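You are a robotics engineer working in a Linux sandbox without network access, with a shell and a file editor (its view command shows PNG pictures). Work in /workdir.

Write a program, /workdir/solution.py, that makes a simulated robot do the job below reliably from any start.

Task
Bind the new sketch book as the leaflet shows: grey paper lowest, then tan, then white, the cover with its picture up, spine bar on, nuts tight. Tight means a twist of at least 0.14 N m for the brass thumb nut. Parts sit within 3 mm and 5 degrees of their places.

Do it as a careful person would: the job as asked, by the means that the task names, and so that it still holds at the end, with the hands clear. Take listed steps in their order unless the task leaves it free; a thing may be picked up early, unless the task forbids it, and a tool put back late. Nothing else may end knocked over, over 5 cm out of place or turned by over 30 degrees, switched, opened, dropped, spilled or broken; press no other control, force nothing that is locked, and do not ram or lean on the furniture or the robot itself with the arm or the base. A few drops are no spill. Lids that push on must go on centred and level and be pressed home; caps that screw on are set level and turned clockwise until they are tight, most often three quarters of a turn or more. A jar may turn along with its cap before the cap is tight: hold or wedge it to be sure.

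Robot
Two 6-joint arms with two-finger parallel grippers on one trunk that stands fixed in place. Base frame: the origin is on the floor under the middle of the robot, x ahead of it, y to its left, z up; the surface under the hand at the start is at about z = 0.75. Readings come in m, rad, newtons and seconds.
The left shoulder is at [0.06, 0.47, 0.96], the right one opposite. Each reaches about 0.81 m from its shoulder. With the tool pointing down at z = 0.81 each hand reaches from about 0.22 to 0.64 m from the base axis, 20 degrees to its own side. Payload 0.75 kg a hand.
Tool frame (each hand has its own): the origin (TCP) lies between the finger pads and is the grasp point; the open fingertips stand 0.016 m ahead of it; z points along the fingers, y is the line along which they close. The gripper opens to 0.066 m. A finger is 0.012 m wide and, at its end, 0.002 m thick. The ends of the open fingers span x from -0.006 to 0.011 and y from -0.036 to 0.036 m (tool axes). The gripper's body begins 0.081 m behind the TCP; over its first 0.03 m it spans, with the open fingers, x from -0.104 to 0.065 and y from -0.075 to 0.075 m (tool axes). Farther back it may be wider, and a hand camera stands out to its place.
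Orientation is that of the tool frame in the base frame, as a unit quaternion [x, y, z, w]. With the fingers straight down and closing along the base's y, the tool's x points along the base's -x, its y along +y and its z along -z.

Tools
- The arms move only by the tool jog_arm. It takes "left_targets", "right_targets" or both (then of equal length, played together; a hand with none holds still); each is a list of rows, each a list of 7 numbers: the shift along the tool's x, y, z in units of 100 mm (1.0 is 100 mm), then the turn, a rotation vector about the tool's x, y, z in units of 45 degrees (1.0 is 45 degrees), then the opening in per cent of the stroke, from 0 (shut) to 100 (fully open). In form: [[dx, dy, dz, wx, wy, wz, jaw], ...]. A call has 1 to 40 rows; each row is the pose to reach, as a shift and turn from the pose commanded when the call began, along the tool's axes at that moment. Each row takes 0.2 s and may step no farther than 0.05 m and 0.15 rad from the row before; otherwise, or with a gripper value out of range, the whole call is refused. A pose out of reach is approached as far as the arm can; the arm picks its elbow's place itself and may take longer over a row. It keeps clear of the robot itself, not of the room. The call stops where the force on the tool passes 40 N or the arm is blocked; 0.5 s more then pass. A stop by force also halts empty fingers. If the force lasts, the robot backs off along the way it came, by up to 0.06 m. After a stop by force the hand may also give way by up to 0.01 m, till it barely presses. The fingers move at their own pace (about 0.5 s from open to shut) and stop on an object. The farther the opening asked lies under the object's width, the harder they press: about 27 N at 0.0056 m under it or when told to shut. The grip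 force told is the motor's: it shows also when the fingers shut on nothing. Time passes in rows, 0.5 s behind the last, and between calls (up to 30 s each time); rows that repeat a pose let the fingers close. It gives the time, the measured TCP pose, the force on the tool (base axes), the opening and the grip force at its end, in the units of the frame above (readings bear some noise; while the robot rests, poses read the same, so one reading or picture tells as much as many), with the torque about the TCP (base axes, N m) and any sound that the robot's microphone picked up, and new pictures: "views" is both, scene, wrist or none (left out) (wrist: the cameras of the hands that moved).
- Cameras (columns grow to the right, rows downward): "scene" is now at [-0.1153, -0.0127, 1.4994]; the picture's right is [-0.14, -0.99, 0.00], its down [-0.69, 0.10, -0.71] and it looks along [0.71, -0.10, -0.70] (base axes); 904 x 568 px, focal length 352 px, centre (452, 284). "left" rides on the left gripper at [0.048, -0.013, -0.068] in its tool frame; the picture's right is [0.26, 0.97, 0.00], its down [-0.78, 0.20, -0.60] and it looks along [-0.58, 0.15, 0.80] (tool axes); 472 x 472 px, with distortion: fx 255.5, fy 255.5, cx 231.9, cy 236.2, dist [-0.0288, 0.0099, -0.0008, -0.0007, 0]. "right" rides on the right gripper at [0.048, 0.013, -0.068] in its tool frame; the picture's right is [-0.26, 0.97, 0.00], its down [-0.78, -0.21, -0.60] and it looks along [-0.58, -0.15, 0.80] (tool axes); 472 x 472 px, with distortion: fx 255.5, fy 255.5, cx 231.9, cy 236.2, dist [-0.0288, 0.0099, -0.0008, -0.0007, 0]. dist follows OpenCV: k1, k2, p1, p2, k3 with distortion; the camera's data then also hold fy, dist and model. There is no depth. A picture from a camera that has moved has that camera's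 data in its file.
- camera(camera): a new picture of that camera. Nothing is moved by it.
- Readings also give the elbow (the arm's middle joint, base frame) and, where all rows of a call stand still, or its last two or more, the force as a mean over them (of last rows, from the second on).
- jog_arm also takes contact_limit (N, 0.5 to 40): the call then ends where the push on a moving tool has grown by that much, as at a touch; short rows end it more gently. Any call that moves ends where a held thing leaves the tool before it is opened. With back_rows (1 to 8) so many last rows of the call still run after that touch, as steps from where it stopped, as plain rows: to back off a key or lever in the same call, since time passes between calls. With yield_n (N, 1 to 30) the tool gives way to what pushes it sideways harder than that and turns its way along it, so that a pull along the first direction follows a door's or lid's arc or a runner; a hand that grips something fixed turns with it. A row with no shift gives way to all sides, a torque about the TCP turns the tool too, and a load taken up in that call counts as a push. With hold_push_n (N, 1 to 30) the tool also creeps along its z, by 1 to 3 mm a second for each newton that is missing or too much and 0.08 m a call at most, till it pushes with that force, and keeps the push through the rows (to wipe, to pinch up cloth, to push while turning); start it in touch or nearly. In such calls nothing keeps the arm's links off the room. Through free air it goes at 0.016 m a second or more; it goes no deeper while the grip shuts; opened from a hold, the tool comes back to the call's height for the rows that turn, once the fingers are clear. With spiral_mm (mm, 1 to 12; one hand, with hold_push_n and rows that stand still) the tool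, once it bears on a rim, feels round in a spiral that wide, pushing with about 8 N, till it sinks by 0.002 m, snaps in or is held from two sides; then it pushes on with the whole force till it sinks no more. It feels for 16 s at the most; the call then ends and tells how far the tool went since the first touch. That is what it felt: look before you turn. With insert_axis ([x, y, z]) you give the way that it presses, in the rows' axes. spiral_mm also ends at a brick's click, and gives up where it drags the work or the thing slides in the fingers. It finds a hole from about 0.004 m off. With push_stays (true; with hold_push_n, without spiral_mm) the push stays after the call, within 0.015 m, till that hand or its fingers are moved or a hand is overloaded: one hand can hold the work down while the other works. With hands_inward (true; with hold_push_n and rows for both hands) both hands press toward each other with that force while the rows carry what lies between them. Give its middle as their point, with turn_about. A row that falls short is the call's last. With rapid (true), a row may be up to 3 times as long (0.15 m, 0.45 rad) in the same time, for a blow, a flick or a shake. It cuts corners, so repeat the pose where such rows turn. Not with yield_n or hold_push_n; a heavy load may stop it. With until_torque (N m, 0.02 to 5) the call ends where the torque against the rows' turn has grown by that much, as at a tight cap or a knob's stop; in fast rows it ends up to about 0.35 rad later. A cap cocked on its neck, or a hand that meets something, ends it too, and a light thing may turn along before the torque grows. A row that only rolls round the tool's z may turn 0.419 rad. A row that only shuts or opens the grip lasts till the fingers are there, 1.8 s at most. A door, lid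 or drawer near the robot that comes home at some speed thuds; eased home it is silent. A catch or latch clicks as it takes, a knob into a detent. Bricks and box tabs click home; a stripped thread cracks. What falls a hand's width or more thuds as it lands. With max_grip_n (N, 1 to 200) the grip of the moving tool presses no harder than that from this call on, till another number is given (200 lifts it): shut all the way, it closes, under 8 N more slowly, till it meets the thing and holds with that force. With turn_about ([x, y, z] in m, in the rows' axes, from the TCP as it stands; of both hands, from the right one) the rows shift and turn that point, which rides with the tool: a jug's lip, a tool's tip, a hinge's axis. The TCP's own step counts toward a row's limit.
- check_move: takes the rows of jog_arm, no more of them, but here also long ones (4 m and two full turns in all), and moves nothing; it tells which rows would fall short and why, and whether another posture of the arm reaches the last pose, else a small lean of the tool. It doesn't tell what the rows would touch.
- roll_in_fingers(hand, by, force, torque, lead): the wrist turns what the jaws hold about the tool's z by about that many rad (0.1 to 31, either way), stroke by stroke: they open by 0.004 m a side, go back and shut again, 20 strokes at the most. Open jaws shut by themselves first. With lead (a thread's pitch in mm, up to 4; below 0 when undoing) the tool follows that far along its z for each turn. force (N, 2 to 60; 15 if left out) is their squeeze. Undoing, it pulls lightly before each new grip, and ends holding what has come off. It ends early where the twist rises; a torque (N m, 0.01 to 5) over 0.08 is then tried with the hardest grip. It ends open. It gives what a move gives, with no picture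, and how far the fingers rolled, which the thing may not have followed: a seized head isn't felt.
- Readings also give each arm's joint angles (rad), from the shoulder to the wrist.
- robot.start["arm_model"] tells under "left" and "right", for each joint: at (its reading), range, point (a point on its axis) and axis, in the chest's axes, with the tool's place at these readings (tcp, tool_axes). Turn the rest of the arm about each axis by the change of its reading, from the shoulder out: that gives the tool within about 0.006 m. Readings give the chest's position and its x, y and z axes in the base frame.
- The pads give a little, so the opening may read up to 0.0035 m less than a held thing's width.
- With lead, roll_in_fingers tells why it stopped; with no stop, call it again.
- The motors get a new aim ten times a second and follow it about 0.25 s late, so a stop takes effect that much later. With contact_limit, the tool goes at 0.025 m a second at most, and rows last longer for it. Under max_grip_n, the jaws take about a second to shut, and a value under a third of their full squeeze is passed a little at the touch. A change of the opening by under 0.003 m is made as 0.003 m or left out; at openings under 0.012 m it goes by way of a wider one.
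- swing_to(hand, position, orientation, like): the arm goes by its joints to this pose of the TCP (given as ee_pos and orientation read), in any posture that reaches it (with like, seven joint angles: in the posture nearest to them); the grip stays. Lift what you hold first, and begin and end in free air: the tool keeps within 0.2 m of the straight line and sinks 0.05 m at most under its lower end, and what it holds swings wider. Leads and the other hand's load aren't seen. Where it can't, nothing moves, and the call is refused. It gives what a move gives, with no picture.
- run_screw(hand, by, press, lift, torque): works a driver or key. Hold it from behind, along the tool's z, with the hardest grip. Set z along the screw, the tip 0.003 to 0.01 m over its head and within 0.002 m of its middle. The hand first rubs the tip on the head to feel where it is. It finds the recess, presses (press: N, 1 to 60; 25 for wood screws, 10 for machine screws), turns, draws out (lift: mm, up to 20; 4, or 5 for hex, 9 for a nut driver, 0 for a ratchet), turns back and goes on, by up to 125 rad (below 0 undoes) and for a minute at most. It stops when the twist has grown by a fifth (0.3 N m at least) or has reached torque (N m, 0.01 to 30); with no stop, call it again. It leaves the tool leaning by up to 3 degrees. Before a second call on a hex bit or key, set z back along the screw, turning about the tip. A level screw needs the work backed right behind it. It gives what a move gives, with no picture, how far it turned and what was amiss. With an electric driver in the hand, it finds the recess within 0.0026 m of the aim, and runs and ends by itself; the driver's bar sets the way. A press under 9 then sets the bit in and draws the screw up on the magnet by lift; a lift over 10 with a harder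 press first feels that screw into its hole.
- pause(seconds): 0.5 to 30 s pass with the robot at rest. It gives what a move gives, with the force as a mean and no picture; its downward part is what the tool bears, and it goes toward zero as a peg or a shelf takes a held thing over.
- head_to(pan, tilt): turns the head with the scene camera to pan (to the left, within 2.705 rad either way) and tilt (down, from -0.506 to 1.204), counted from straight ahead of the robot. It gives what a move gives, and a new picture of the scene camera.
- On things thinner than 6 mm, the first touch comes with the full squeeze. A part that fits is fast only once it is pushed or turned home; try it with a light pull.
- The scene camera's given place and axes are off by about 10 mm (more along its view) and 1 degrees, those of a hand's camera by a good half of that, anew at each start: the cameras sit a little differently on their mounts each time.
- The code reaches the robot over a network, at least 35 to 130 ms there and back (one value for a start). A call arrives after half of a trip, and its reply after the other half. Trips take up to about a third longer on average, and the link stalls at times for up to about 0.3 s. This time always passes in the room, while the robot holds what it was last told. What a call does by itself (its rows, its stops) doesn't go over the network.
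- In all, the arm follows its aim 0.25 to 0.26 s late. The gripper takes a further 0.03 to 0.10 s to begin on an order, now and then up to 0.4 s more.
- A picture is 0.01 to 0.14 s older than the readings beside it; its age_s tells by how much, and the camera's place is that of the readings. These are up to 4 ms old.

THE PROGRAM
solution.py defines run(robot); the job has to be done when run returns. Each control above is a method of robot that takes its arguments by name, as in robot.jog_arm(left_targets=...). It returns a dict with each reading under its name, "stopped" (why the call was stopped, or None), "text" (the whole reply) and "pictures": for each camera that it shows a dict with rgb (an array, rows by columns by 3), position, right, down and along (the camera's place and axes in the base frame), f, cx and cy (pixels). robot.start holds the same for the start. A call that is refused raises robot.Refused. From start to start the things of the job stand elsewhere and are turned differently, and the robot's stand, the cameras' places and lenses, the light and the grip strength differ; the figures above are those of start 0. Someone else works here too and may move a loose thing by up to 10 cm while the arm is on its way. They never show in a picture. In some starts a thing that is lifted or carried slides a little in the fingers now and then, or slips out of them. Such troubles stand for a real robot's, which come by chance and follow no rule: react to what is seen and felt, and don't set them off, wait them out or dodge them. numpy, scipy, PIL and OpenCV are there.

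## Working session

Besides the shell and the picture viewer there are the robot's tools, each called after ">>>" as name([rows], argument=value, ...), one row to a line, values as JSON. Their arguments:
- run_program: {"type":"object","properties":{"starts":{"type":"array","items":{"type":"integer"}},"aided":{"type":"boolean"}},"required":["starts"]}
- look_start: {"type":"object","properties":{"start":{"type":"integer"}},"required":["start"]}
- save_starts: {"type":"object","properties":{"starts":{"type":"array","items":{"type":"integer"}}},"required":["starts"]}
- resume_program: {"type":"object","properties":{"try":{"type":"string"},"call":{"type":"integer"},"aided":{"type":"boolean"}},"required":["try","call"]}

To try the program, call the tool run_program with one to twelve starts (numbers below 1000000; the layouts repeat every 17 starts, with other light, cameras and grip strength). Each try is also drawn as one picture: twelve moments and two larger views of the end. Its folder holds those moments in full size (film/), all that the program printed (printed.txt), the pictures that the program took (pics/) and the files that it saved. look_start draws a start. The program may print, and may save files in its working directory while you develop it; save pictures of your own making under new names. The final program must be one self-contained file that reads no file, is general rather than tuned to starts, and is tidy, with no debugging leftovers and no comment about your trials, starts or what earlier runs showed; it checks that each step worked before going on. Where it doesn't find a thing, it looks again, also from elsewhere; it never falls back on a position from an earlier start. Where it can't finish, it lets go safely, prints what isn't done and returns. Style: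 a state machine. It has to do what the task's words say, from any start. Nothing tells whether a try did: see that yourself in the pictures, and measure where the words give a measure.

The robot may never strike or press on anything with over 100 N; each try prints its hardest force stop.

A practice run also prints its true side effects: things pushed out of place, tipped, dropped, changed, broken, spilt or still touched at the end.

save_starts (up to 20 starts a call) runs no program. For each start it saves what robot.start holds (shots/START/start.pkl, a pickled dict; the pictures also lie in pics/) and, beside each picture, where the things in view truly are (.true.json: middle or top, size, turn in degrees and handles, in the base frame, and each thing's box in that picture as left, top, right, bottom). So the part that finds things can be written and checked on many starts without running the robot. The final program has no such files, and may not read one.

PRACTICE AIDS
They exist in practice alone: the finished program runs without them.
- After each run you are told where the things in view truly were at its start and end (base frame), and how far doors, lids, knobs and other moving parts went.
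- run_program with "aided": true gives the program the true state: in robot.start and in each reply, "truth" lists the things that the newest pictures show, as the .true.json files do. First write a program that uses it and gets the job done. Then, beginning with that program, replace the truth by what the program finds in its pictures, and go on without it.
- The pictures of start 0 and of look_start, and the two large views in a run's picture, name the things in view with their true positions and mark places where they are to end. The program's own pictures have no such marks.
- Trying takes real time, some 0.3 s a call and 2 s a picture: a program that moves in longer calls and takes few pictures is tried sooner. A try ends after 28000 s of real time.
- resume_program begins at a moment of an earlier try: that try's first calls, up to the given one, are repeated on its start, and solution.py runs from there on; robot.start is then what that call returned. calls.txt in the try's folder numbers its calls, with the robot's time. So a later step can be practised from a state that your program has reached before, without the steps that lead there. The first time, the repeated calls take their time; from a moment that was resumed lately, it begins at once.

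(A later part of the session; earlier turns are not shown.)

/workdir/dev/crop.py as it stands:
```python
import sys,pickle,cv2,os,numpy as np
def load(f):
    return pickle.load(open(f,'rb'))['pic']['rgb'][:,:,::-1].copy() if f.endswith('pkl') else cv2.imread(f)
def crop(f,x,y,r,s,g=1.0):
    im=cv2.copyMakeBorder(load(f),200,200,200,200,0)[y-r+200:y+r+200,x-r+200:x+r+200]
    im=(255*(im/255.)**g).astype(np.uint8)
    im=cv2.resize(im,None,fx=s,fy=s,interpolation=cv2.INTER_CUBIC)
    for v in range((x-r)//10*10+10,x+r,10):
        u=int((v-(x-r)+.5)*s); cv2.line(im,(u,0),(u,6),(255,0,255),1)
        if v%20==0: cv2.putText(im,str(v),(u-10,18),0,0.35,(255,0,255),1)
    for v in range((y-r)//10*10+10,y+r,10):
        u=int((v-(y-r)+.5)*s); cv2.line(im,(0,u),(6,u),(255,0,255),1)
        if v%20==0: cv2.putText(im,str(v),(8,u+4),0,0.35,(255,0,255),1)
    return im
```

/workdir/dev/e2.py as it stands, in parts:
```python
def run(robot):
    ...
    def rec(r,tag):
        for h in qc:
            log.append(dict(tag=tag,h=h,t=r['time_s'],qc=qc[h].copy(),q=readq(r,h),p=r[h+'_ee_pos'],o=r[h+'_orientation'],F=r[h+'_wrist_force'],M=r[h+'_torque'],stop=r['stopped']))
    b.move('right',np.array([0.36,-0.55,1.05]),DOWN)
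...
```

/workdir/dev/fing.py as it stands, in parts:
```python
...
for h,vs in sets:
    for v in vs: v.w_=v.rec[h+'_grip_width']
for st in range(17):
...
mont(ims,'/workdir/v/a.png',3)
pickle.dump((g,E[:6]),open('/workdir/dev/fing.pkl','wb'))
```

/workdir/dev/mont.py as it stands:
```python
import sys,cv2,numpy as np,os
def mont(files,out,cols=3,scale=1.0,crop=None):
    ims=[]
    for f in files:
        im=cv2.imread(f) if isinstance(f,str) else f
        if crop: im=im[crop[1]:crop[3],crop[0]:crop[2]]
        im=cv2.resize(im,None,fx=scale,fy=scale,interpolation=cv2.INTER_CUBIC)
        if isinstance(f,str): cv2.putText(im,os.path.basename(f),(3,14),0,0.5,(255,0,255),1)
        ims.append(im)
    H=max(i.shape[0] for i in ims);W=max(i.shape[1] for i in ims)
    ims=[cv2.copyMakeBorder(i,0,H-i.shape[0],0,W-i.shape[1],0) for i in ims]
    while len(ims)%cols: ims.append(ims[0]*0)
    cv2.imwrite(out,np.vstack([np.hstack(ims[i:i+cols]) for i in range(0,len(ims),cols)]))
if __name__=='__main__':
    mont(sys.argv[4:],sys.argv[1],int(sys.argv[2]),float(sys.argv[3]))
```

View /workdir/v/a.png

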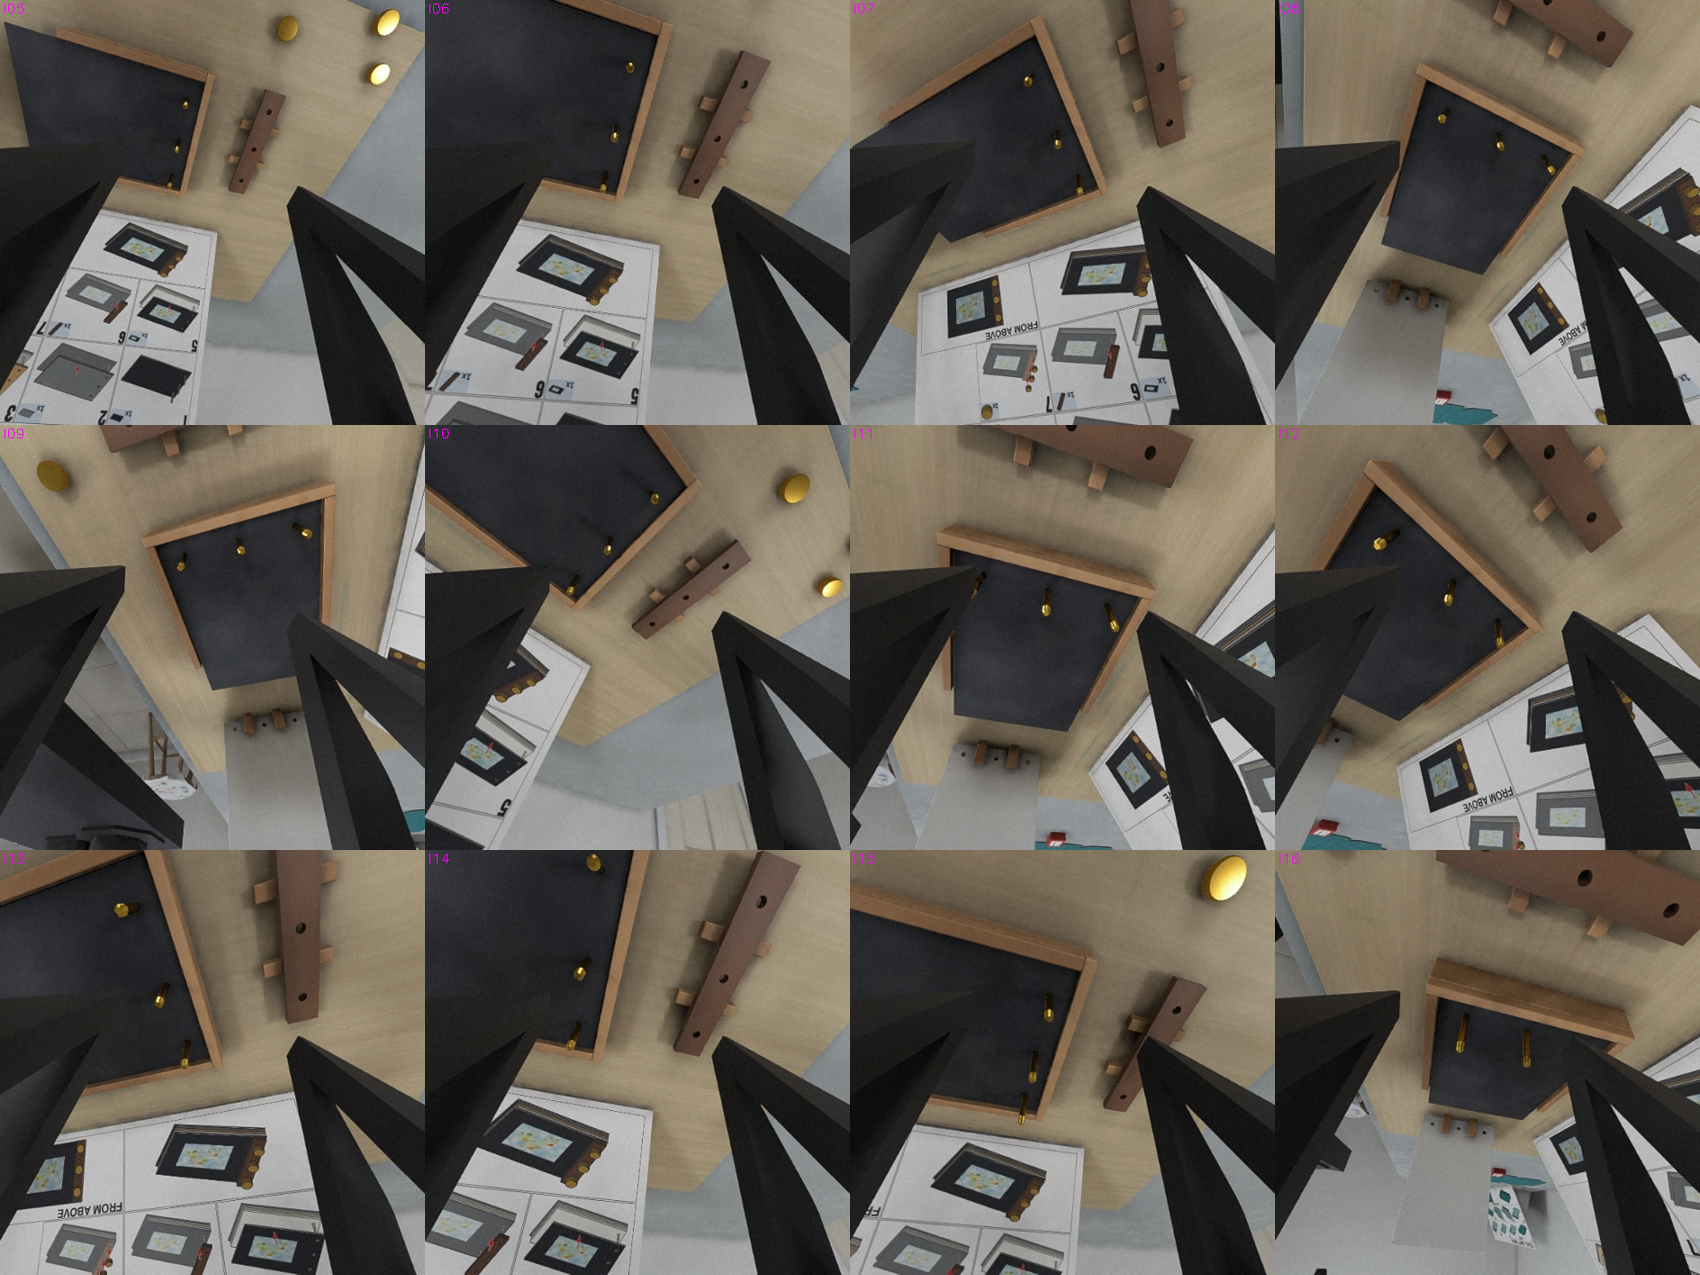

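View /workdir/v/b.png

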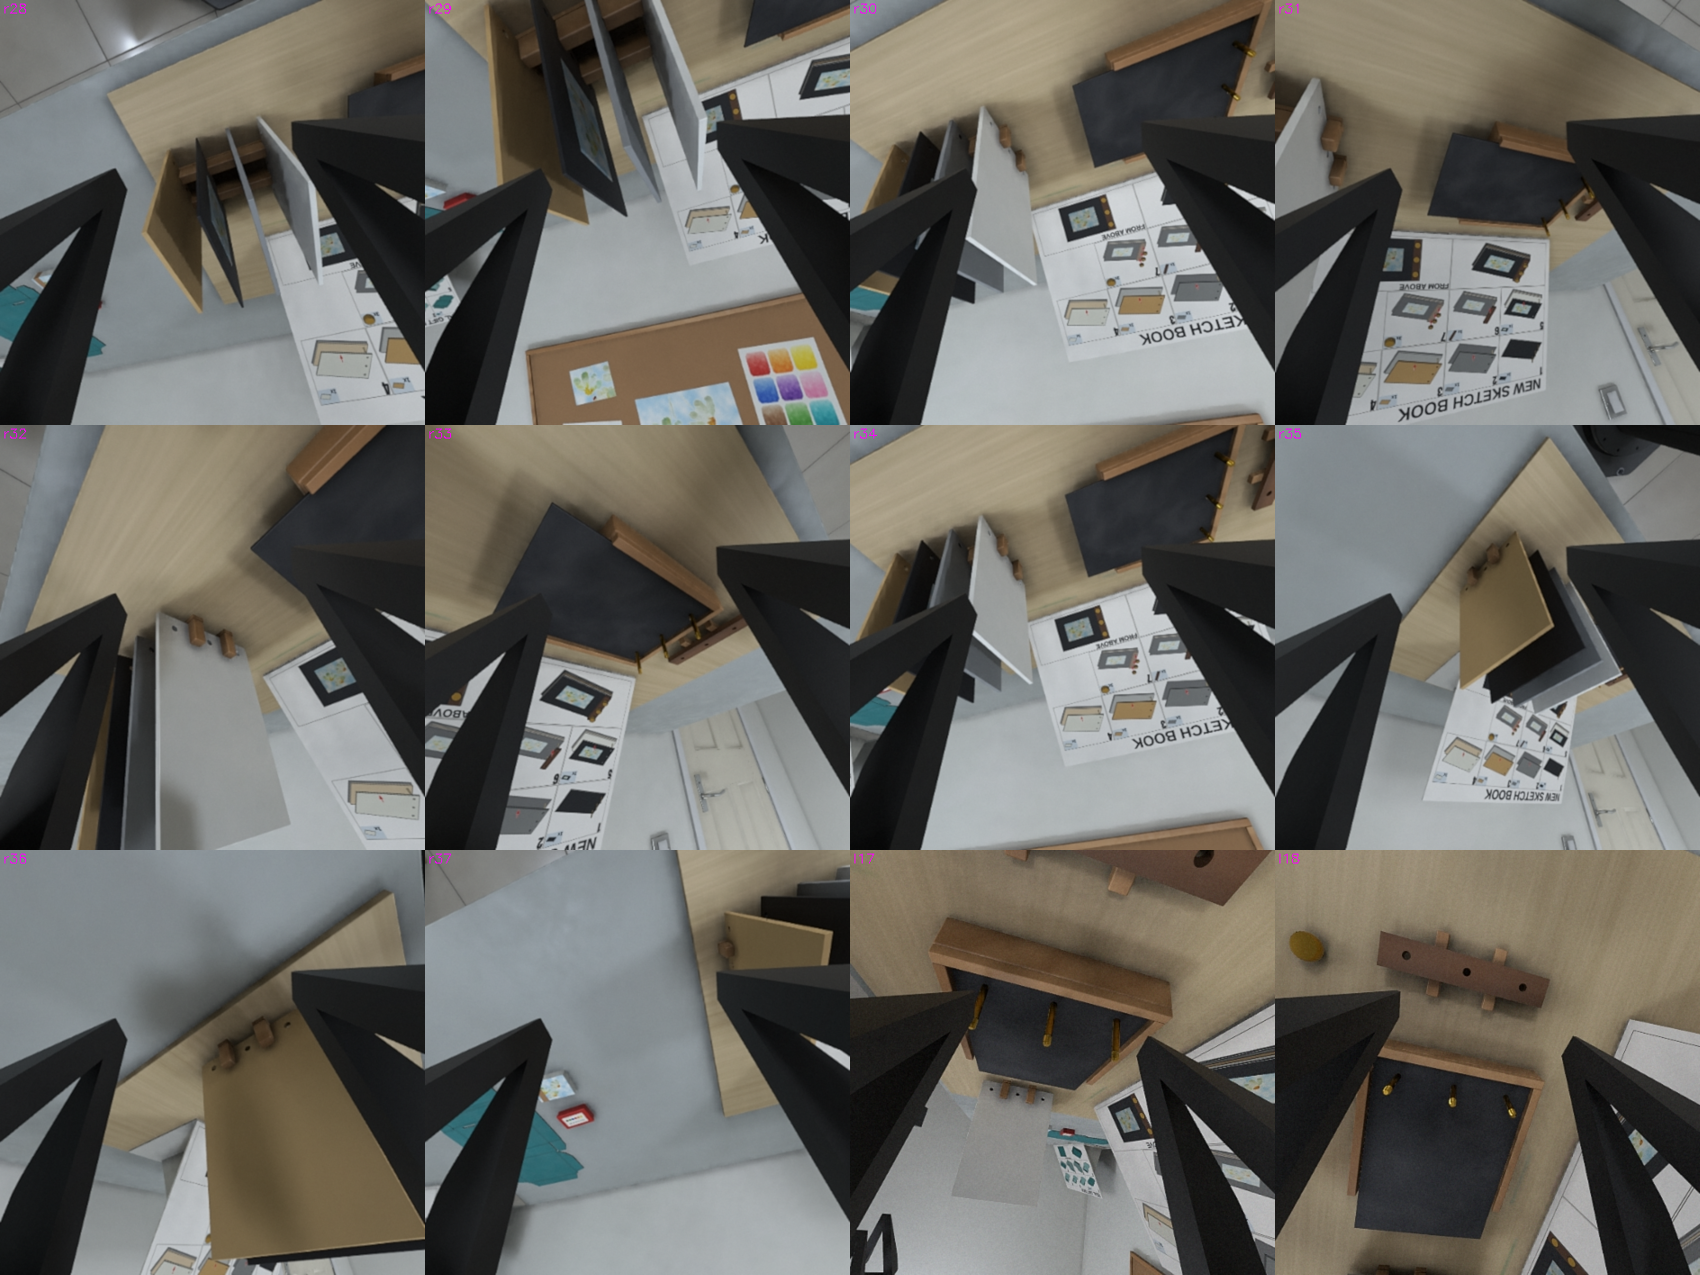

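```bash
cd /workdir; cat > /tmp/a.py <<'E'
import sys; sys.path.insert(0,'/workdir/dev')
from crop import *; from mont import mont
d='runs/005_start3/'
mont([crop(d+'l17.pkl',230,180,150,2.8,.7),crop(d+'r30.pkl',360,110,110,3.82,.7),crop(d+'r29.pkl',190,120,130,3.23,.6),crop(d+'r36.pkl',110,230,70,6,.6)],'v/a.png',2)
E
python3 /tmp/a.py
```

```text
(no output)
```

View /workdir/v/a.png

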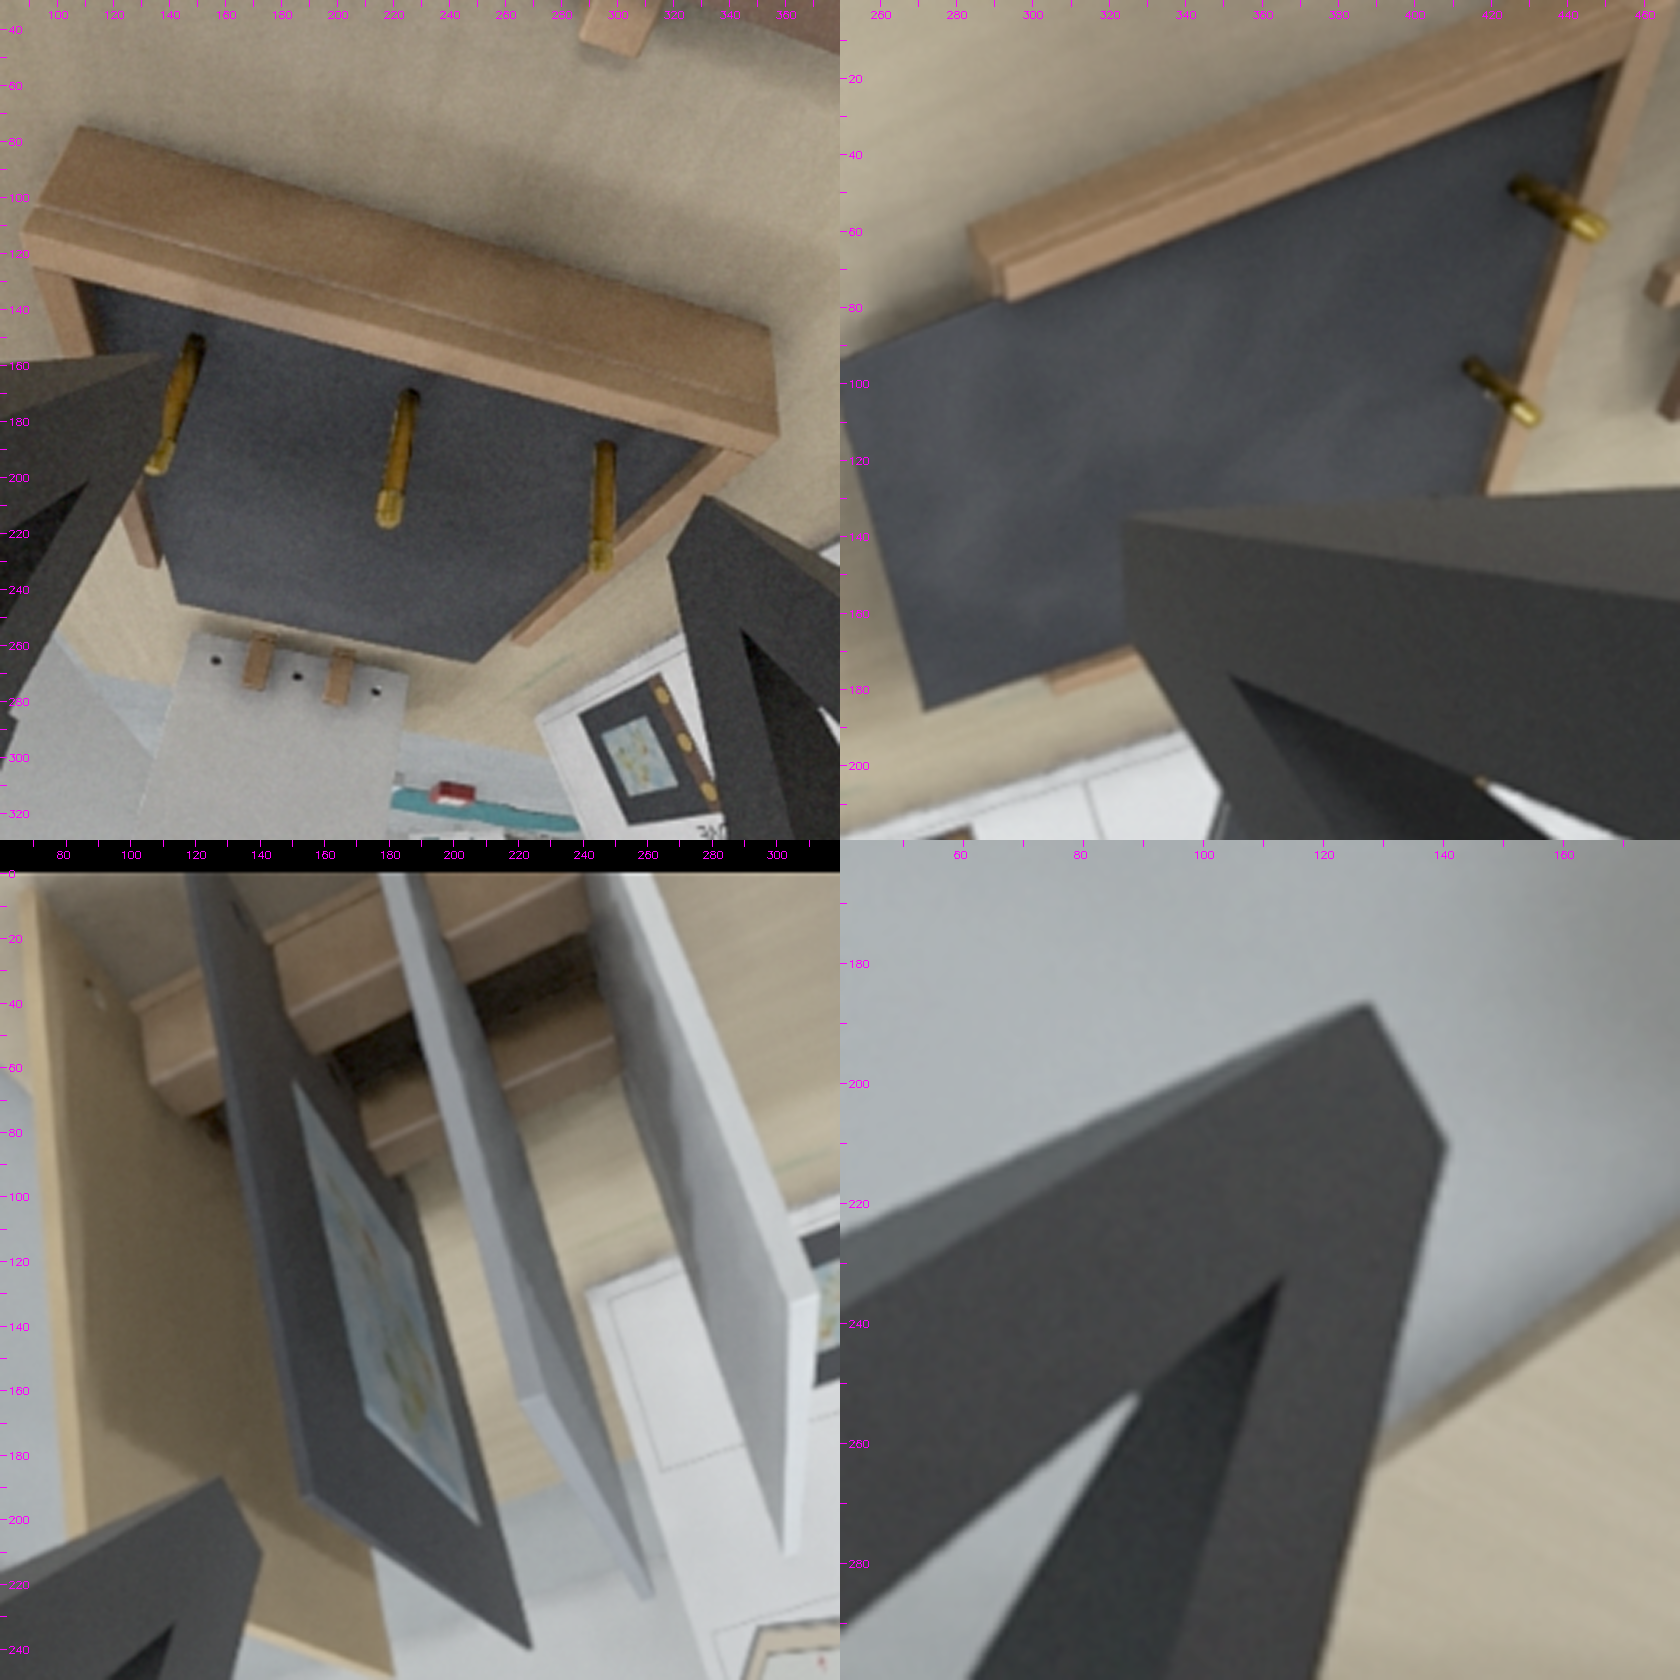

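```bash
mkdir -p /workdir/src; cd /workdir/src; cat > a_geo.py <<'E'
import math
from dataclasses import dataclass, field

import cv2
import numpy as np
from scipy.spatial.transform import Rotation

# ---------------------------------------------------------------- geometry
# Poses are 4 x 4 matrices. A twist is [shift, rotation vector].

X, Y, Z = np.eye(3)
DEG = math.pi / 180
inv = np.linalg.inv
norm = np.linalg.norm


def pose(p=(0, 0, 0), R=np.eye(3)):
    T = np.eye(4)
    T[:3, :3], T[:3, 3] = R, p
    return T


def rot(v):
    return Rotation.from_rotvec(np.array(v, float)).as_matrix()


def rotvec(R):
    return Rotation.from_matrix(R[:3, :3]).as_rotvec()


def turned(axis, degrees):
    return pose(R=rot(np.asarray(axis) * degrees * DEG))


def shifted(x=0.0, y=0.0, z=0.0):
    return pose((x, y, z))


def from_twist(v):
    return pose(v[:3], rot(v[3:]))


def to_twist(T):
    return np.r_[T[:3, 3], rotvec(T)]


def apply(T, points):
    return np.asarray(points) @ T[:3, :3].T + T[:3, 3]


def unit(v):
    return v / (norm(v, axis=-1, keepdims=True) + 1e-12)


def upright(R):
    """The rotation nearest to a matrix."""
    U, _, V = np.linalg.svd(R)
    return U @ V


def heading(T):
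    """Degrees by which a pose is turned about the vertical."""
    return math.atan2(T[1, 0], T[0, 0]) / DEG


def spread(shift, degrees):
    """Standard deviations of a twist, as the columns of a matrix."""
    sigma = np.r_[np.ones(3) * shift, np.ones(3) * degrees * DEG]
    return np.diag(sigma)[:, sigma > 0]


def adjoint(T):
    """Carries a twist from the frame T into the frame that T is given in."""
    A = np.zeros((6, 6))
    A[:3, :3] = A[3:, 3:] = T[:3, :3]
    A[:3, 3:] = np.cross(T[:3, 3], T[:3, :3].T).T
    return A


E
cat > c_vision.py <<'E'
# ------------------------------------------------------------------ vision
# Things are found by fitting the edges of their models to a picture.

OPPONENT = np.array([[1 / 3, 1 / 3, 1 / 3], [2.0, -2.0, 0], [0.6, 0.6, -1.2]], np.float32)
UNKNOWN = (np.nan,) * 3


@dataclass
class Solid:
    """A box, or a cylinder along its z, with round holes along its z."""
    place: np.ndarray
    size: tuple
    colour: tuple
    round: bool = False
    holes: tuple = ()

    def at(self, T):
        return Solid(T @ self.place, self.size, self.colour, self.round, self.holes)

    def hit(self, rays):
        """Depth at which rays from the origin meet the solid, and the face's normal."""
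        R, half = self.place[:3, :3], np.array(self.size) / 2
        eye, d = -self.place[:3, 3] @ R, rays @ R + 1e-12
        a, b = (-half - eye) / d, (half - eye) / d
        enter, leave = np.minimum(a, b), np.maximum(a, b)
        if self.round:
            dd, de = (d[:, :2] ** 2).sum(1), d[:, :2] @ eye[:2]
            square = de ** 2 - dd * (eye[:2] @ eye[:2] - half[0] ** 2)
            root = np.sqrt(np.abs(square)) * np.sign(square)
            enter[:, :2], leave[:, :2] = ((-de - root) / dd)[:, None], ((-de + root) / dd)[:, None]
        depth = enter.max(1)
        depth[(depth > leave.min(1)) | (depth < 0)] = np.inf
        return depth, R.T[enter.argmax(1)]

    def outline(self, eye, step=0.0007):
        """Points along the edges that an eye may see, their directions, and which are rims of holes."""
        half = np.array(self.size) / 2
        eye = apply(inv(self.place), eye)
        lines, rings = [], [(x, y, math.copysign(half[2], eye[2]), r, True) for x, y, r in self.holes]
        if self.round:
            rings += [(0, 0, z, half[0], False) for z in (-half[2], half[2])]
            wide = math.acos(min(1, half[0] / (norm(eye[:2]) + 1e-9)))
            for a in math.atan2(eye[1], eye[0]) + np.array([-wide, wide]):
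                lines.append((half * [math.cos(a), math.sin(a), 0], 2))
        else:
            for k in range(3):
                for signs in ((1, 1), (1, -1), (-1, 1), (-1, -1)):
                    middle = half * np.insert(signs, k, 0)
                    if ((eye - middle) * middle > 0).any():
                        lines.append((middle, k))
        points, ways, rims = [], [], []
        for middle, k in lines:
            s = np.arange(step - half[k], half[k], step)
            points.append(middle + s[:, None] * np.eye(3)[k])
            ways.append(np.tile(np.eye(3)[k] * step, (len(s), 1)))
            rims.append(np.zeros(len(s), bool))
        for x, y, z, r, rim in rings:
            a = np.arange(0, 2 * math.pi, step / r)
            points.append(np.c_[x + r * np.cos(a), y + r * np.sin(a), 0 * a + z])
            ways.append(np.c_[-np.sin(a), np.cos(a), 0 * a] * step)
            rims.append(np.full(len(a), rim))
        if not points:
            return np.zeros((0, 3)), np.zeros((0, 3)), np.zeros(0, bool)
        return apply(self.place, np.vstack(points)), np.vstack(ways) @ self.place[:3, :3].T, np.concatenate(rims)


def block(x, y, z, colour):
    """An upright box between pairs of limits."""
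    limits = np.array([x, y, z], float)
    return Solid(pose(limits.mean(1)), tuple(np.abs(limits[:, 1] - limits[:, 0])), colour)


def placed(T, solids):
    return [s.at(T) for s in solids]


def cast(solids, rays, up):
    """Depth, colour and solid's number for rays from the origin. Side faces are darker."""
    depth, index = np.full(len(rays), np.inf), np.full(len(rays), -1)
    colour = np.full((len(rays), 3), np.nan)
    for k, solid in enumerate(solids):
        d, normal = solid.hit(rays)
        near = d < depth
        depth[near], index[near] = d[near], k
        colour[near] = np.outer(0.8 + 0.2 * np.abs(normal[near] @ up), solid.colour)
    return depth, colour, index


class View:
    """A picture with its lens. `mask` marks what the hand's own fingers hide."""

    def __init__(self, picture):
        self.rgb = np.asarray(picture["rgb"])
        self.focal = np.array([picture["f"], picture.get("fy", picture["f"])])
        self.centre = np.array([picture["cx"], picture["cy"]], float)
        self.dist = np.array(picture.get("dist", np.zeros(5)), float)
        self.told = pose(picture["position"], upright(np.c_[picture["right"], picture["down"], picture["along"]]))
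        self.mask = np.zeros(self.rgb.shape[:2], np.uint8)
        self.up = self.told[2, :3]
        self._blurred = {}

    def project(self, points):
        z = np.maximum(points[..., 2], 1e-4)
        x, y = points[..., 0] / z, points[..., 1] / z
        k1, k2, p1, p2, k3 = self.dist
        r = np.minimum(x * x + y * y, 3)
        g = 1 + r * (k1 + r * (k2 + r * k3))
        return np.stack([x * g + 2 * p1 * x * y + p2 * (r + 2 * x * x),
                         y * g + p1 * (r + 2 * y * y) + 2 * p2 * x * y], -1) * self.focal + self.centre

    def rays(self, pixels):
        pixels = np.asarray(pixels, float)
        rays = np.concatenate([(pixels - self.centre) / self.focal, np.ones(pixels.shape[:-1] + (1,))], -1)
        for _ in range(3):
            rays[..., :2] += (pixels - self.project(rays)) / self.focal
        return rays

    def shows(self, pixels, margin=4):
        limit = np.array(self.mask.shape[::-1]) - 1
        u = np.clip(np.rint(pixels), 0, limit).astype(int)
        return ((pixels > margin) & (pixels < limit - margin)).all(-1) & (self.mask[u[..., 1], u[..., 0]] == 0)

    def colours(self, pixels, blur=0.7):
        """Brightness and two colour differences at pixels."""
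        if blur not in self._blurred:
            self._blurred[blur] = cv2.GaussianBlur(self.rgb.astype(np.float32) @ OPPONENT.T, (0, 0), blur)
        grid = pixels.reshape(len(pixels), -1, 2).astype(np.float32)
        values = cv2.remap(self._blurred[blur], grid, None, cv2.INTER_LINEAR, borderMode=cv2.BORDER_REPLICATE)
        return values.reshape(pixels.shape[:-1] + (3,))


class Edges:
    """The edges that a model at T (in the camera's frame) should show among other solids."""

    def __init__(self, view, T, model, others, spacing, reach=1.5):
        self.view = view
        parts = [solid.outline(inv(T)[:3, 3]) for solid in model]
        points, ways, rims = (np.concatenate(column) for column in zip(*parts))
        owner = np.concatenate([np.full(len(part[0]), k) for k, part in enumerate(parts)])
        seen = apply(T, points)
        pixels = view.project(seen)
        along = view.project(apply(T, points + ways)) - pixels
        inside = view.shows(pixels) & (seen[:, 2] > 0.01)
        dense = np.where(rims | np.array([solid.round for solid in model])[owner], 2.5, 1.0)
        keep = np.flatnonzero(np.diff(np.floor(np.cumsum(norm(along, axis=1) * inside * dense) / spacing), prepend=0))
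        seen, pixels, normals = seen[keep], pixels[keep], unit(along[keep]) @ [[0, 1], [-1, 0]]
        rays = np.vstack([seen / seen[:, 2:], view.rays(pixels + reach * normals), view.rays(pixels - reach * normals)])
        depth, colour, _ = cast(placed(T, model) + list(others), rays, view.up)
        colour = colour.reshape(3, -1, 3)
        contrast = (colour[1] - colour[2]) @ OPPONENT.T
        alike = norm(unit(colour[1]) - unit(colour[2]), axis=1) < 1e-6
        contrast[rims[keep]] = np.nan
        good = (depth[:len(keep)] > seen[:, 2] - 0.0005) & ~(norm(contrast, axis=1) < 25) & (~alike | rims[keep])
        self.points, self.normals, self.contrast = points[keep][good], normals[good], contrast[good]
        self.owner, self.rims = owner[keep][good], rims[keep][good]

    def response(self, steps):
        """How far steps in colour across the edges go the way that is expected."""
        shape = (-1,) + (1,) * (steps.ndim - 2) + (3,)
        signed = (steps * unit(self.contrast).reshape(shape)).sum(-1)
        return np.where(np.isnan(signed), 0.7 * norm(steps, axis=-1), signed)

    def score(self, T, twists, reach):
        """How well the picture agrees with the model moved by each of many twists."""
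        R = T[:3, :3] @ Rotation.from_rotvec(twists[:, 3:]).as_matrix()
        seen = np.einsum("hij,nj->nhi", R, self.points, optimize=True) + apply(T, twists[:, :3])
        pixels = self.view.project(seen.astype(np.float32))
        side = reach * self.normals[:, None]
        steps = self.view.colours(pixels + side, reach / 2) - self.view.colours(pixels - side, reach / 2)
        full = 0.6 * np.nan_to_num(norm(self.contrast, axis=1), nan=80.0)
        return (np.clip(self.response(steps) / full[:, None], -0.5, 1) * self.view.shows(pixels, 0)).mean(0)

    def measure(self, T, reach):
        """Where the picture has each edge, within `reach` pixels across it, and how strongly."""
        pixels = self.view.project(apply(T, self.points))
        offsets = np.arange(-reach - 1, reach + 1.01, 0.5)
        across = pixels[:, None] + offsets[:, None] * self.normals[:, None]
        along = (self.normals @ [[0, 1], [-1, 0]])[:, None] * np.where(self.rims, 0.3, 1.2)[:, None, None]
        profile = sum(self.view.colours(across + k * along) for k in (-1, 0, 1)) / 3
        slope = self.response(profile[:, 2:] - profile[:, :-2])
        a, b, c, offsets = slope[:, :-2], slope[:, 1:-1], slope[:, 2:], offsets[2:-2]
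        merit = np.maximum(b, 0) * (b > a) * (b >= c) * np.exp(-0.5 * (offsets / reach) ** 2)
        best = np.arange(len(pixels)), merit.argmax(1)
        offset = offsets[best[1]] + 0.25 * (a - c)[best] / np.minimum((a - 2 * b + c)[best], -1e-6)
        return pixels + offset[:, None] * self.normals, b[best] * (merit[best] > 0)

    def misfit(self, T, found):
        return ((self.view.project(apply(T, self.points)) - found) * self.normals).sum(1)

    def slopes(self, T):
        """Change of each edge's place across itself for a twist in the model's frame."""
        seen = apply(T, self.points)
        base = self.view.project(seen)
        g = np.stack([((self.view.project(seen + 1e-6 * axis) - base) * self.normals).sum(1) / 1e-6
                      for axis in T[:3, :3].T], 1)
        return np.c_[g, np.cross(self.points, g)]


@dataclass
class Fit:
    place: np.ndarray          # of the model, in the camera's frame
    share: float = 0.0         # of the expected edges that were found
    count: int = 0
    cost: float = 0.0          # squared distance from the guess, in standard deviations
    information: np.ndarray = field(default_factory=lambda: np.zeros((6, 6)))

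    @property
    def merit(self):
        return self.share * min(1.0, self.count / 25) - 0.003 * self.cost


def refine(view, model, others, guess, sigma, z, reaches, spacing):
    """Draws the model's edges onto those of the picture. Its pose is guess @ twist(sigma @ z)."""
    fit = Fit(guess)
    for step, reach in enumerate(reaches):
        T = guess @ from_twist(sigma @ z)
        if step % 2 == 0:
            edges = Edges(view, T, model, others, spacing)
            if len(edges.points) < 8:
                return fit, z
        found, strength = edges.measure(T, reach)
        trust = np.clip((strength - 2) / 8, 0, 1)
        for _ in range(3):
            back = np.eye(6)
            back[:3, :3] = rot(sigma[3:] @ z).T
            misfit, slopes = edges.misfit(T, found), edges.slopes(T)
            weight = trust / (1 + (misfit / (0.4 * reach)) ** 2) ** 2
            J = slopes @ back @ sigma
            z = z - np.linalg.solve(J.T @ (J * weight[:, None]) + np.eye(len(z)), J.T @ (weight * misfit) + z)
            T = guess @ from_twist(sigma @ z)
        good = trust * (np.abs(edges.misfit(T, found)) < 0.9)
        fit = Fit(T, good.mean(), int(good.sum()), z @ z, slopes.T @ (slopes * weight[:, None]))
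    return fit, z


def locate(view, model, others, guess, sigma, samples=1500, spacing=5):
    """Finds a model near a guess of its pose in the camera's frame; sigma spans the doubt about it."""
    rng = np.random.default_rng(0)
    starts = [np.zeros(sigma.shape[1])]
    if samples:
        z = rng.normal(size=(samples, sigma.shape[1]))
        centre = starts[0]
        for reach, scatter in ((6, 0.3), (4, 0.15), (3, 0.08), (2, 0.0)):
            edges = Edges(view, guess @ from_twist(sigma @ centre), model, others, 3 * spacing, min(reach, 3))
            if len(edges.points) < 5:
                break
            score = edges.score(guess, z @ sigma.T, reach) - 0.003 * (z * z).sum(1)
            best = z[np.argsort(-score)[:max(20, samples // 50)]]
            centre = best[0]
            z = np.vstack([best, best[rng.integers(len(best), size=samples // 2)]
                           + scatter * rng.normal(size=(samples // 2, len(centre)))])
            if not scatter:
                starts += list(best[[0, 3, 15]])
    trials = [refine(view, model, others, guess, sigma, z, (5, 4, 3, 2), 2 * spacing) for z in starts]
    z = max(trials, key=lambda trial: trial[0].merit)[1]
    return refine(view, model, others, guess, sigma, z, (3, 2, 2, 2), spacing)[0]


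E
cat > /workdir/dev/t0.py <<'E'
import sys,pickle,json,time,glob
sys.path.insert(0,'/workdir/dev')
from mont import mont
exec(open('/workdir/src/a_geo.py').read()+open('/workdir/src/c_vision.py').read())
np.set_printoptions(precision=4,suppress=True,linewidth=170)
def drawv(v,sets,s=1.5,g=0.8,label=''):
    im=cv2.resize((255*(v.rgb[:,:,::-1]/255.)**g).astype(np.uint8),None,fx=s,fy=s,interpolation=cv2.INTER_CUBIC)
    for uv,col in sets:
        for p in uv:
            if np.all(np.abs(p)<5000): cv2.circle(im,(int((p[0]+.5)*s*16-8),int((p[1]+.5)*s*16-8)),14,col,-1,cv2.LINE_AA,4)
    cv2.putText(im,label,(3,14),0,0.5,(255,0,255),1)
    return im
def overlay(v,T,model,others=(),spacing=5):
    e=Edges(v,T,model,others,spacing)
    if len(e.points)==0: return []
    f,st=e.measure(T,2); ok=(np.abs(e.misfit(T,f))<.9)&(st>5); uv=v.project(apply(T,e.points))
    return [(uv[ok],(0,255,0)),(uv[~ok],(0,0,255))]
def mount0(h):
    sg=1 if h=='left' else -1
    along=np.array([-0.5764,0.153*sg,0.8027]); right=np.array([0.2562*sg,0.9666,0])
    return pose([0.0476,-0.0127*sg,-0.068],upright(np.c_[right,np.cross(along,right),along]))
def fmask(v,M,w):
    for s in(-1,1):
        P=np.array([[.00977,0,.016],[-.00007,0,.016],[-.0255,.007,-.055],[.00977,.002,.016],[.0215,.0267,-.042],[.0215,.0056,-.042],[-.0255,.035,-.055]])
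        P=np.c_[P[:,0],s*(w/2+P[:,1]),P[:,2]]
        X_=apply(inv(M),P); uv=X_[:,:2]/np.maximum(X_[:,2:],.004)*v.focal+v.centre
        cv2.fillConvexPoly(v.mask,cv2.convexHull(uv.astype(np.int32)),1)
    v.mask=cv2.dilate(v.mask,np.ones((11,11),np.uint8))
E
cat > /workdir/dev/t1.py <<'E'
exec(open('/workdir/dev/t0.py').read())
g,E=pickle.load(open('/workdir/dev/fing.pkl','rb'))
WOOD=(165,148,112);JIG=(160,122,88);DARK=(50,50,56);WHITE=(195,195,193);GREY=(130,132,140);TAN=(170,138,88);TABLE=(155,162,165);BRASS=(150,115,30);LEAF=(195,195,198);BAR=(105,70,55)
P0=dict(xi=.0685,xo=.0745,yi=.096,yo=.1035,ye=-.048,zt=.795,bx=.0755,by=.1045,be=-.05,py=.083,px=.047,pr=.0025,pz=.822,lx=.15,lz=.762,la=20,lw=.21,ll=.28,fx=-.17,fy=.315,fy2=-.385)
def build(p):
    o=.79
    def B(x,y,z,c): return block(x,y,(z[0]-o,z[1]-o),c)
    m=[B((-.0675,.0675),(-.095,.095),(.786,.789),DARK),
       B((-p['bx'],p['bx']),(p['be'],p['by']),(.762,.786),JIG),
       B((-p['xo'],-p['xi']),(p['ye'],p['yo']),(.786,p['zt']),JIG),B((p['xi'],p['xo']),(p['ye'],p['yo']),(.786,p['zt']),JIG),B((-p['xo'],p['xo']),(p['yi'],p['yo']),(.786,p['zt']),JIG),
       B((p['fx'],.35),(p['fy2'],p['fy']),(.75,.762),WOOD)]
    for k in(-1,0,1): m.append(Solid(shifted(k*p['px'],p['py'],(p['pz']+.789)/2-o),(2*p['pr'],2*p['pr'],p['pz']-.789),BRASS,True))
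    m.append(Solid(shifted(p['lx'],-.035,p['lz']-o)@turned(Y,p['la'])@shifted(.001,0,p['ll']/2),(.002,2*p['lw'],p['ll']),LEAF))
    oth=[B((-.2,.6),(-1.2,.6),(.72,.75),TABLE)]
    for y,c,t,w,h in((-.205,WHITE,.005,.131,.186),(-.25,GREY,.005,.131,.186),(-.293,DARK,.003,.135,.19),(-.34,TAN,.005,.131,.186)):
        oth.append(B((-.01-w/2,-.01+w/2),(y-t/2,y+t/2),(.767,.767+h),c))
    oth.append(B((-.0775,.0575),(.163,.187),(.772,.78),BAR))
    return m,oth
CC={3:(.475,.055),10:(.425,.005),11:(.425,.055)}
def load(st,n):
    d=pickle.load(open(f'/workdir/runs/005_start{st}/{n}.pkl','rb')); v=View(d['pic']); v.rec=d; h='left' if n[0]=='l' else 'right'; v.h=h; v.st=st; v.n=n
    v.mount=mount0(h)@from_twist(E[[3,10,11].index(st)*2+(h=='right')]); fmask(v,v.mount,d[h+'_grip_width'])
    v.tool=pose(d[h+'_ee_pos'],Rotation.from_quat(d[h+'_orientation']).as_matrix()); v.B=shifted(*CC[st],.79)
    return v
if __name__=='__main__':
    m,oth=build(P0); res={}
    for st in(3,10,11):
        ims=[]
        for f in sorted(glob.glob(f'/workdir/runs/005_start{st}/[lr][0-9]*.pkl')):
            n=f[-7:-4]
            if int(n[1:])<5 or 22<=int(n[1:])<28: continue
            v=load(st,n); G=inv(v.tool@v.mount)@v.B
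            wrist=inv(v.B)@v.tool@shifted(0,0,-.2)
            sig=adjoint(wrist)@spread(.008,2.8)
            t=time.time(); fit=locate(v,m,placed(G,oth),G,sig,6000); t=time.time()-t
            d=to_twist(inv(v.tool)@v.B@inv(fit.place)@inv(v.mount))
            print(st,n,round(fit.share,2),fit.count,round(fit.cost,1),(d[:3]*1000).round(1),(d[3:]/DEG).round(1),round(t,2)); res[st,n]=fit.place
            ims.append(drawv(v,overlay(v,fit.place,m,placed(fit.place,oth)),.8,label=n))
        mont(ims[:25],f'/workdir/v/s{st}.png',5)
    pickle.dump(res,open('/workdir/dev/res1.pkl','wb'))
E
cd /workdir; python3 dev/t1.py
```

```text
3 l05 0.65 336 0.2 [-2.8  0.9  0.6] [-0.9 -0.4  0.1] 0.83
3 l06 0.53 207 3.0 [-3.4 -2.2  6.5] [-2.2 -0.4  0.2] 0.77
3 l07 0.61 337 4.6 [-6.7  6.8  0.2] [1.  1.7 0.3] 1.0
3 l08 0.64 294 2.4 [-0.5  6.7  3.1] [1.3 0.1 0.5] 0.65
3 l09 0.52 243 1.9 [1.1 4.7 2.6] [ 1.4 -0.1  0.1] 0.78
3 l10 0.55 233 1.4 [-3.1 -3.   2.3] [-1.4 -0.9 -0.2] 1.07
3 l11 0.52 213 0.2 [-1.3  1.5  1.7] [-0.   0.5  0.3] 0.85
3 l12 0.52 248 3.9 [-3.9  6.7  2.4] [1.8 0.8 0.8] 0.74
3 l13 0.59 243 4.6 [-6.9  4.9  1.6] [0.7 2.  0.5] 0.73
3 l14 0.47 209 4.1 [-5.8  0.7 -3. ] [-0.6  2.4  0.2] 0.83
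3 l15 0.48 228 0.2 [-2.8  3.6  1.1] [-0.6 -0.5  0.4] 0.64
3 l16 0.56 231 0.1 [1.3 0.1 0.4] [0.3 0.4 0.4] 0.53
3 l17 0.54 236 0.1 [0.9 0.2 1.1] [0.5 0.3 0.4] 0.98
3 l18 0.51 195 2.3 [-1.7  5.1  1. ] [1.4 0.8 0.5] 0.8
3 l19 0.36 198 1.2 [-1.7  4.3  2.2] [0.8 0.4 0.3] 1.03
3 l20 0.64 164 0.1 [-0.7  2.   0.9] [-0.3  0.2  0.5] 0.74
3 l21 0.64 185 0.4 [-2.2  0.1 -0.3] [-1.1 -0.2  0.3] 0.62
3 r28 0.65 168 3.2 [ 0.4  5.4 -0.4] [-1.7 -0.1  4.7] 0.55
3 r29 0.73 117 9.8 [-7.8  3.2  1.1] [-1.   2.9  5.6] 0.47
3 r30 0.5 185 3.8 [ 1.5  3.4 -1.8] [-1.6  0.8  5.1] 0.64
3 r31 0.47 151 4.2 [-2.4  1.2 -0.5] [-2.  -1.   4.9] 0.91
3 r32 0.58 107 5.3 [ 0.3  2.2 -0.5] [-0.6  2.6  5. ] 0.61
3 r33 0.5 206 3.6 [-3.5  1.6 -1.3] [-0.8 -1.1  5.1] 0.81
3 r34 0.53 205 5.1 [-2.7  2.1 -2. ] [-1.9  1.7  4.8] 0.84
3 r35 0.32 42 1.8 [-9.4 -6.4 -2.4] [ 1.7 -3.   1.3] 0.54
3 r36 0.22 31 3.1 [ 0.3 14.1 -0.7] [-3.   0.8  3.6] 0.48
3 r37 0.61 44 2.7 [ 2.7  6.  -0.7] [-1.3  0.9  4.2] 0.15
10 l05 0.65 323 0.4 [-2.4  4.2 -1. ] [-0.6  0.4 -0.7] 0.76
10 l06 0.63 288 0.8 [-3.4  2.1  0.5] [-1.1  0.6 -0.8] 0.83
10 l07 0.57 302 3.1 [-3.4  6.   0.3] [ 0.8  1.7 -0.7] 0.9
10 l08 0.67 277 2.5 [1.7 5.6 1.5] [ 1.7  0.2 -0.6] 0.72
10 l09 0.64 309 3.5 [3.7 3.9 1.8] [ 2.2 -0.6 -0.8] 0.95
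10 l10 0.53 242 1.2 [-3.9 -0.8  0.3] [-1.5 -0.1 -0.9] 0.68
10 l11 0.6 223 3.0 [0.9 5.1 2.9] [ 2.  -0.2 -0.2] 0.69
10 l12 0.57 257 4.2 [-1.4  6.4  0.9] [ 1.9  1.4 -0.7] 0.74
10 l13 0.54 225 4.3 [-4.8  5.4  0.1] [ 0.7  2.3 -0.7] 0.74
10 l14 0.49 187 0.9 [-3.6  1.7  1.1] [-1.1  0.5 -0.8] 0.66
10 l15 0.5 220 0.5 [-3.   5.6 -0. ] [-0.5  0.3 -0.5] 1.04
10 l16 0.61 248 0.6 [ 2.4  0.7 -1.2] [ 1.   0.2 -0.9] 0.9
10 l17 0.55 227 0.7 [ 1.6  0.6 -1.3] [ 1.1 -0.3 -0.6] 0.88
10 l18 0.59 249 3.0 [0.1 5.  2.3] [ 2.   0.4 -0.3] 0.73
10 l19 0.42 247 0.6 [-0.6  3.8 -0. ] [-0.1  0.9 -0.8] 0.99
10 l20 0.64 179 0.6 [ 0.4  4.2 -0.4] [ 0.2  0.8 -0.8] 0.59
10 l21 0.57 190 0.4 [-2.6  2.4  0.6] [-1.   0.4 -0.5] 0.63
10 r28 0.75 217 0.9 [-2.4  5.6  1.3] [-0.7 -1.4  1.3] 0.53
10 r29 0.69 116 0.8 [-2.3  6.4 -0.3] [-1.3  0.8  1. ] 0.37
10 r30 0.59 245 0.6 [-2.2  4.1 -1.7] [-1.6  0.2  0.9] 0.8
10 r31 0.55 169 0.7 [-2.9  3.2 -3.7] [-1.3 -0.9  1. ] 0.68
10 r32 0.69 191 0.7 [1.1 3.3 1.8] [-1.   1.3  0.9] 0.45
10 r33 0.49 191 1.4 [-2.8  2.2  1.9] [ 0.1 -2.2  1.3] 0.78
10 r34 0.62 256 0.9 [-3.   3.8 -2.5] [-1.8  0.2  0.9] 1.15
10 r35 0.45 52 4.2 [ -6.8   0.9 -10.6] [ 2.5 -1.4 -1.1] 0.61
10 r36 0.49 58 0.8 [-1.5 -1.6 -1.8] [ 1.6 -0.1  1. ] 0.43
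10 r37 0.69 27 0.1 [ 0.5  1.4 -0.1] [-0.3  0.2  0.7] 0.09
11 l05 0.63 308 2.4 [-1.5 -3.8  0.6] [ 0.2 -1.9  3.4] 0.95
11 l06 0.52 224 2.9 [-2.  -4.8  2.3] [-0.3 -1.8  3.6] 0.83
11 l07 0.59 350 3.3 [-8.4  2.   0.4] [ 0.9 -0.2  3.7] 1.04
11 l08 0.62 299 2.5 [-4.6  4.1  2.8] [ 0.  -1.4  3.7] 1.01
11 l09 0.51 245 2.0 [-3.4  4.5  3.4] [-0.5 -0.5  3.6] 1.07
11 l10 0.45 190 3.0 [-0.6 -3.2  6.4] [-0.  -1.8  3.2] 1.08
11 l11 0.49 201 2.2 [-5.1  3.7  2.1] [ 0.4 -0.5  3.4] 0.98
11 l12 0.51 247 3.6 [-6.7  3.6  2.7] [ 1.  -0.9  4.1] 1.23
11 l13 0.59 244 3.5 [-8.   0.7  1.1] [1.  0.1 4. ] 0.99
11 l14 0.47 215 6.5 [-2.6  2.6  0.2] [ 3.6 -0.7  3.2] 0.53
11 l15 0.53 247 2.8 [-1.5 -0.7  1.5] [ 0.4 -2.   3.7] 0.86
11 l16 0.53 238 2.1 [-3.7  2.1  1.1] [-0.8 -0.1  3.7] 1.23
11 l17 0.5 220 2.2 [0.9 0.3 1.2] [-1.   0.   3.8] 0.8
11 l18 0.45 188 2.4 [-6.4  3.3  1.2] [ 0.1 -0.6  3.8] 0.74
11 l19 0.36 206 2.2 [-4.4 -1.5  2.5] [ 0.6 -1.   3.8] 1.48
11 l20 0.74 151 2.4 [-4.4 -2.8 -0.3] [-0.5 -1.6  3.8] 0.67
11 l21 0.49 141 3.1 [-3.4 -6.3  0.7] [-1.1 -0.9  3.1] 0.76
11 r28 0.7 162 1.1 [-2.7 -1.8 -1.7] [0.2 1.1 1.3] 0.58
11 r29 0.68 101 1.4 [-2.3 -5.3 -0.2] [0.5 1.1 1.9] 0.39
11 r30 0.5 179 1.9 [-5.4 -4.1 -0.6] [0.4 1.1 1.4] 0.49
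11 r31 0.49 173 2.0 [3.9 1.7 4.3] [ 1.3 -0.7  1.3] 0.67
11 r32 0.6 105 3.8 [-7.5 -1.3 -0.3] [1.2 1.7 1.4] 0.34
11 r33 0.54 224 1.3 [-0.8 -2.9 -1.2] [-0.9  0.5  1.8] 0.53
11 r34 0.47 178 4.0 [-8.2 -4.4  0.2] [0.3 1.7 1.5] 0.53
11 r35 0.58 108 2.1 [ 0.6 -0.7  8.3] [-1.4 -0.4  1.4] 0.47
11 r36 0.49 74 0.7 [-2.9  3.2  3.4] [-0.7  0.1  1.6] 0.58
11 r37 0.73 55 0.4 [ 2.6  1.6 -0.6] [0.1 0.6 1.3] 0.43
```

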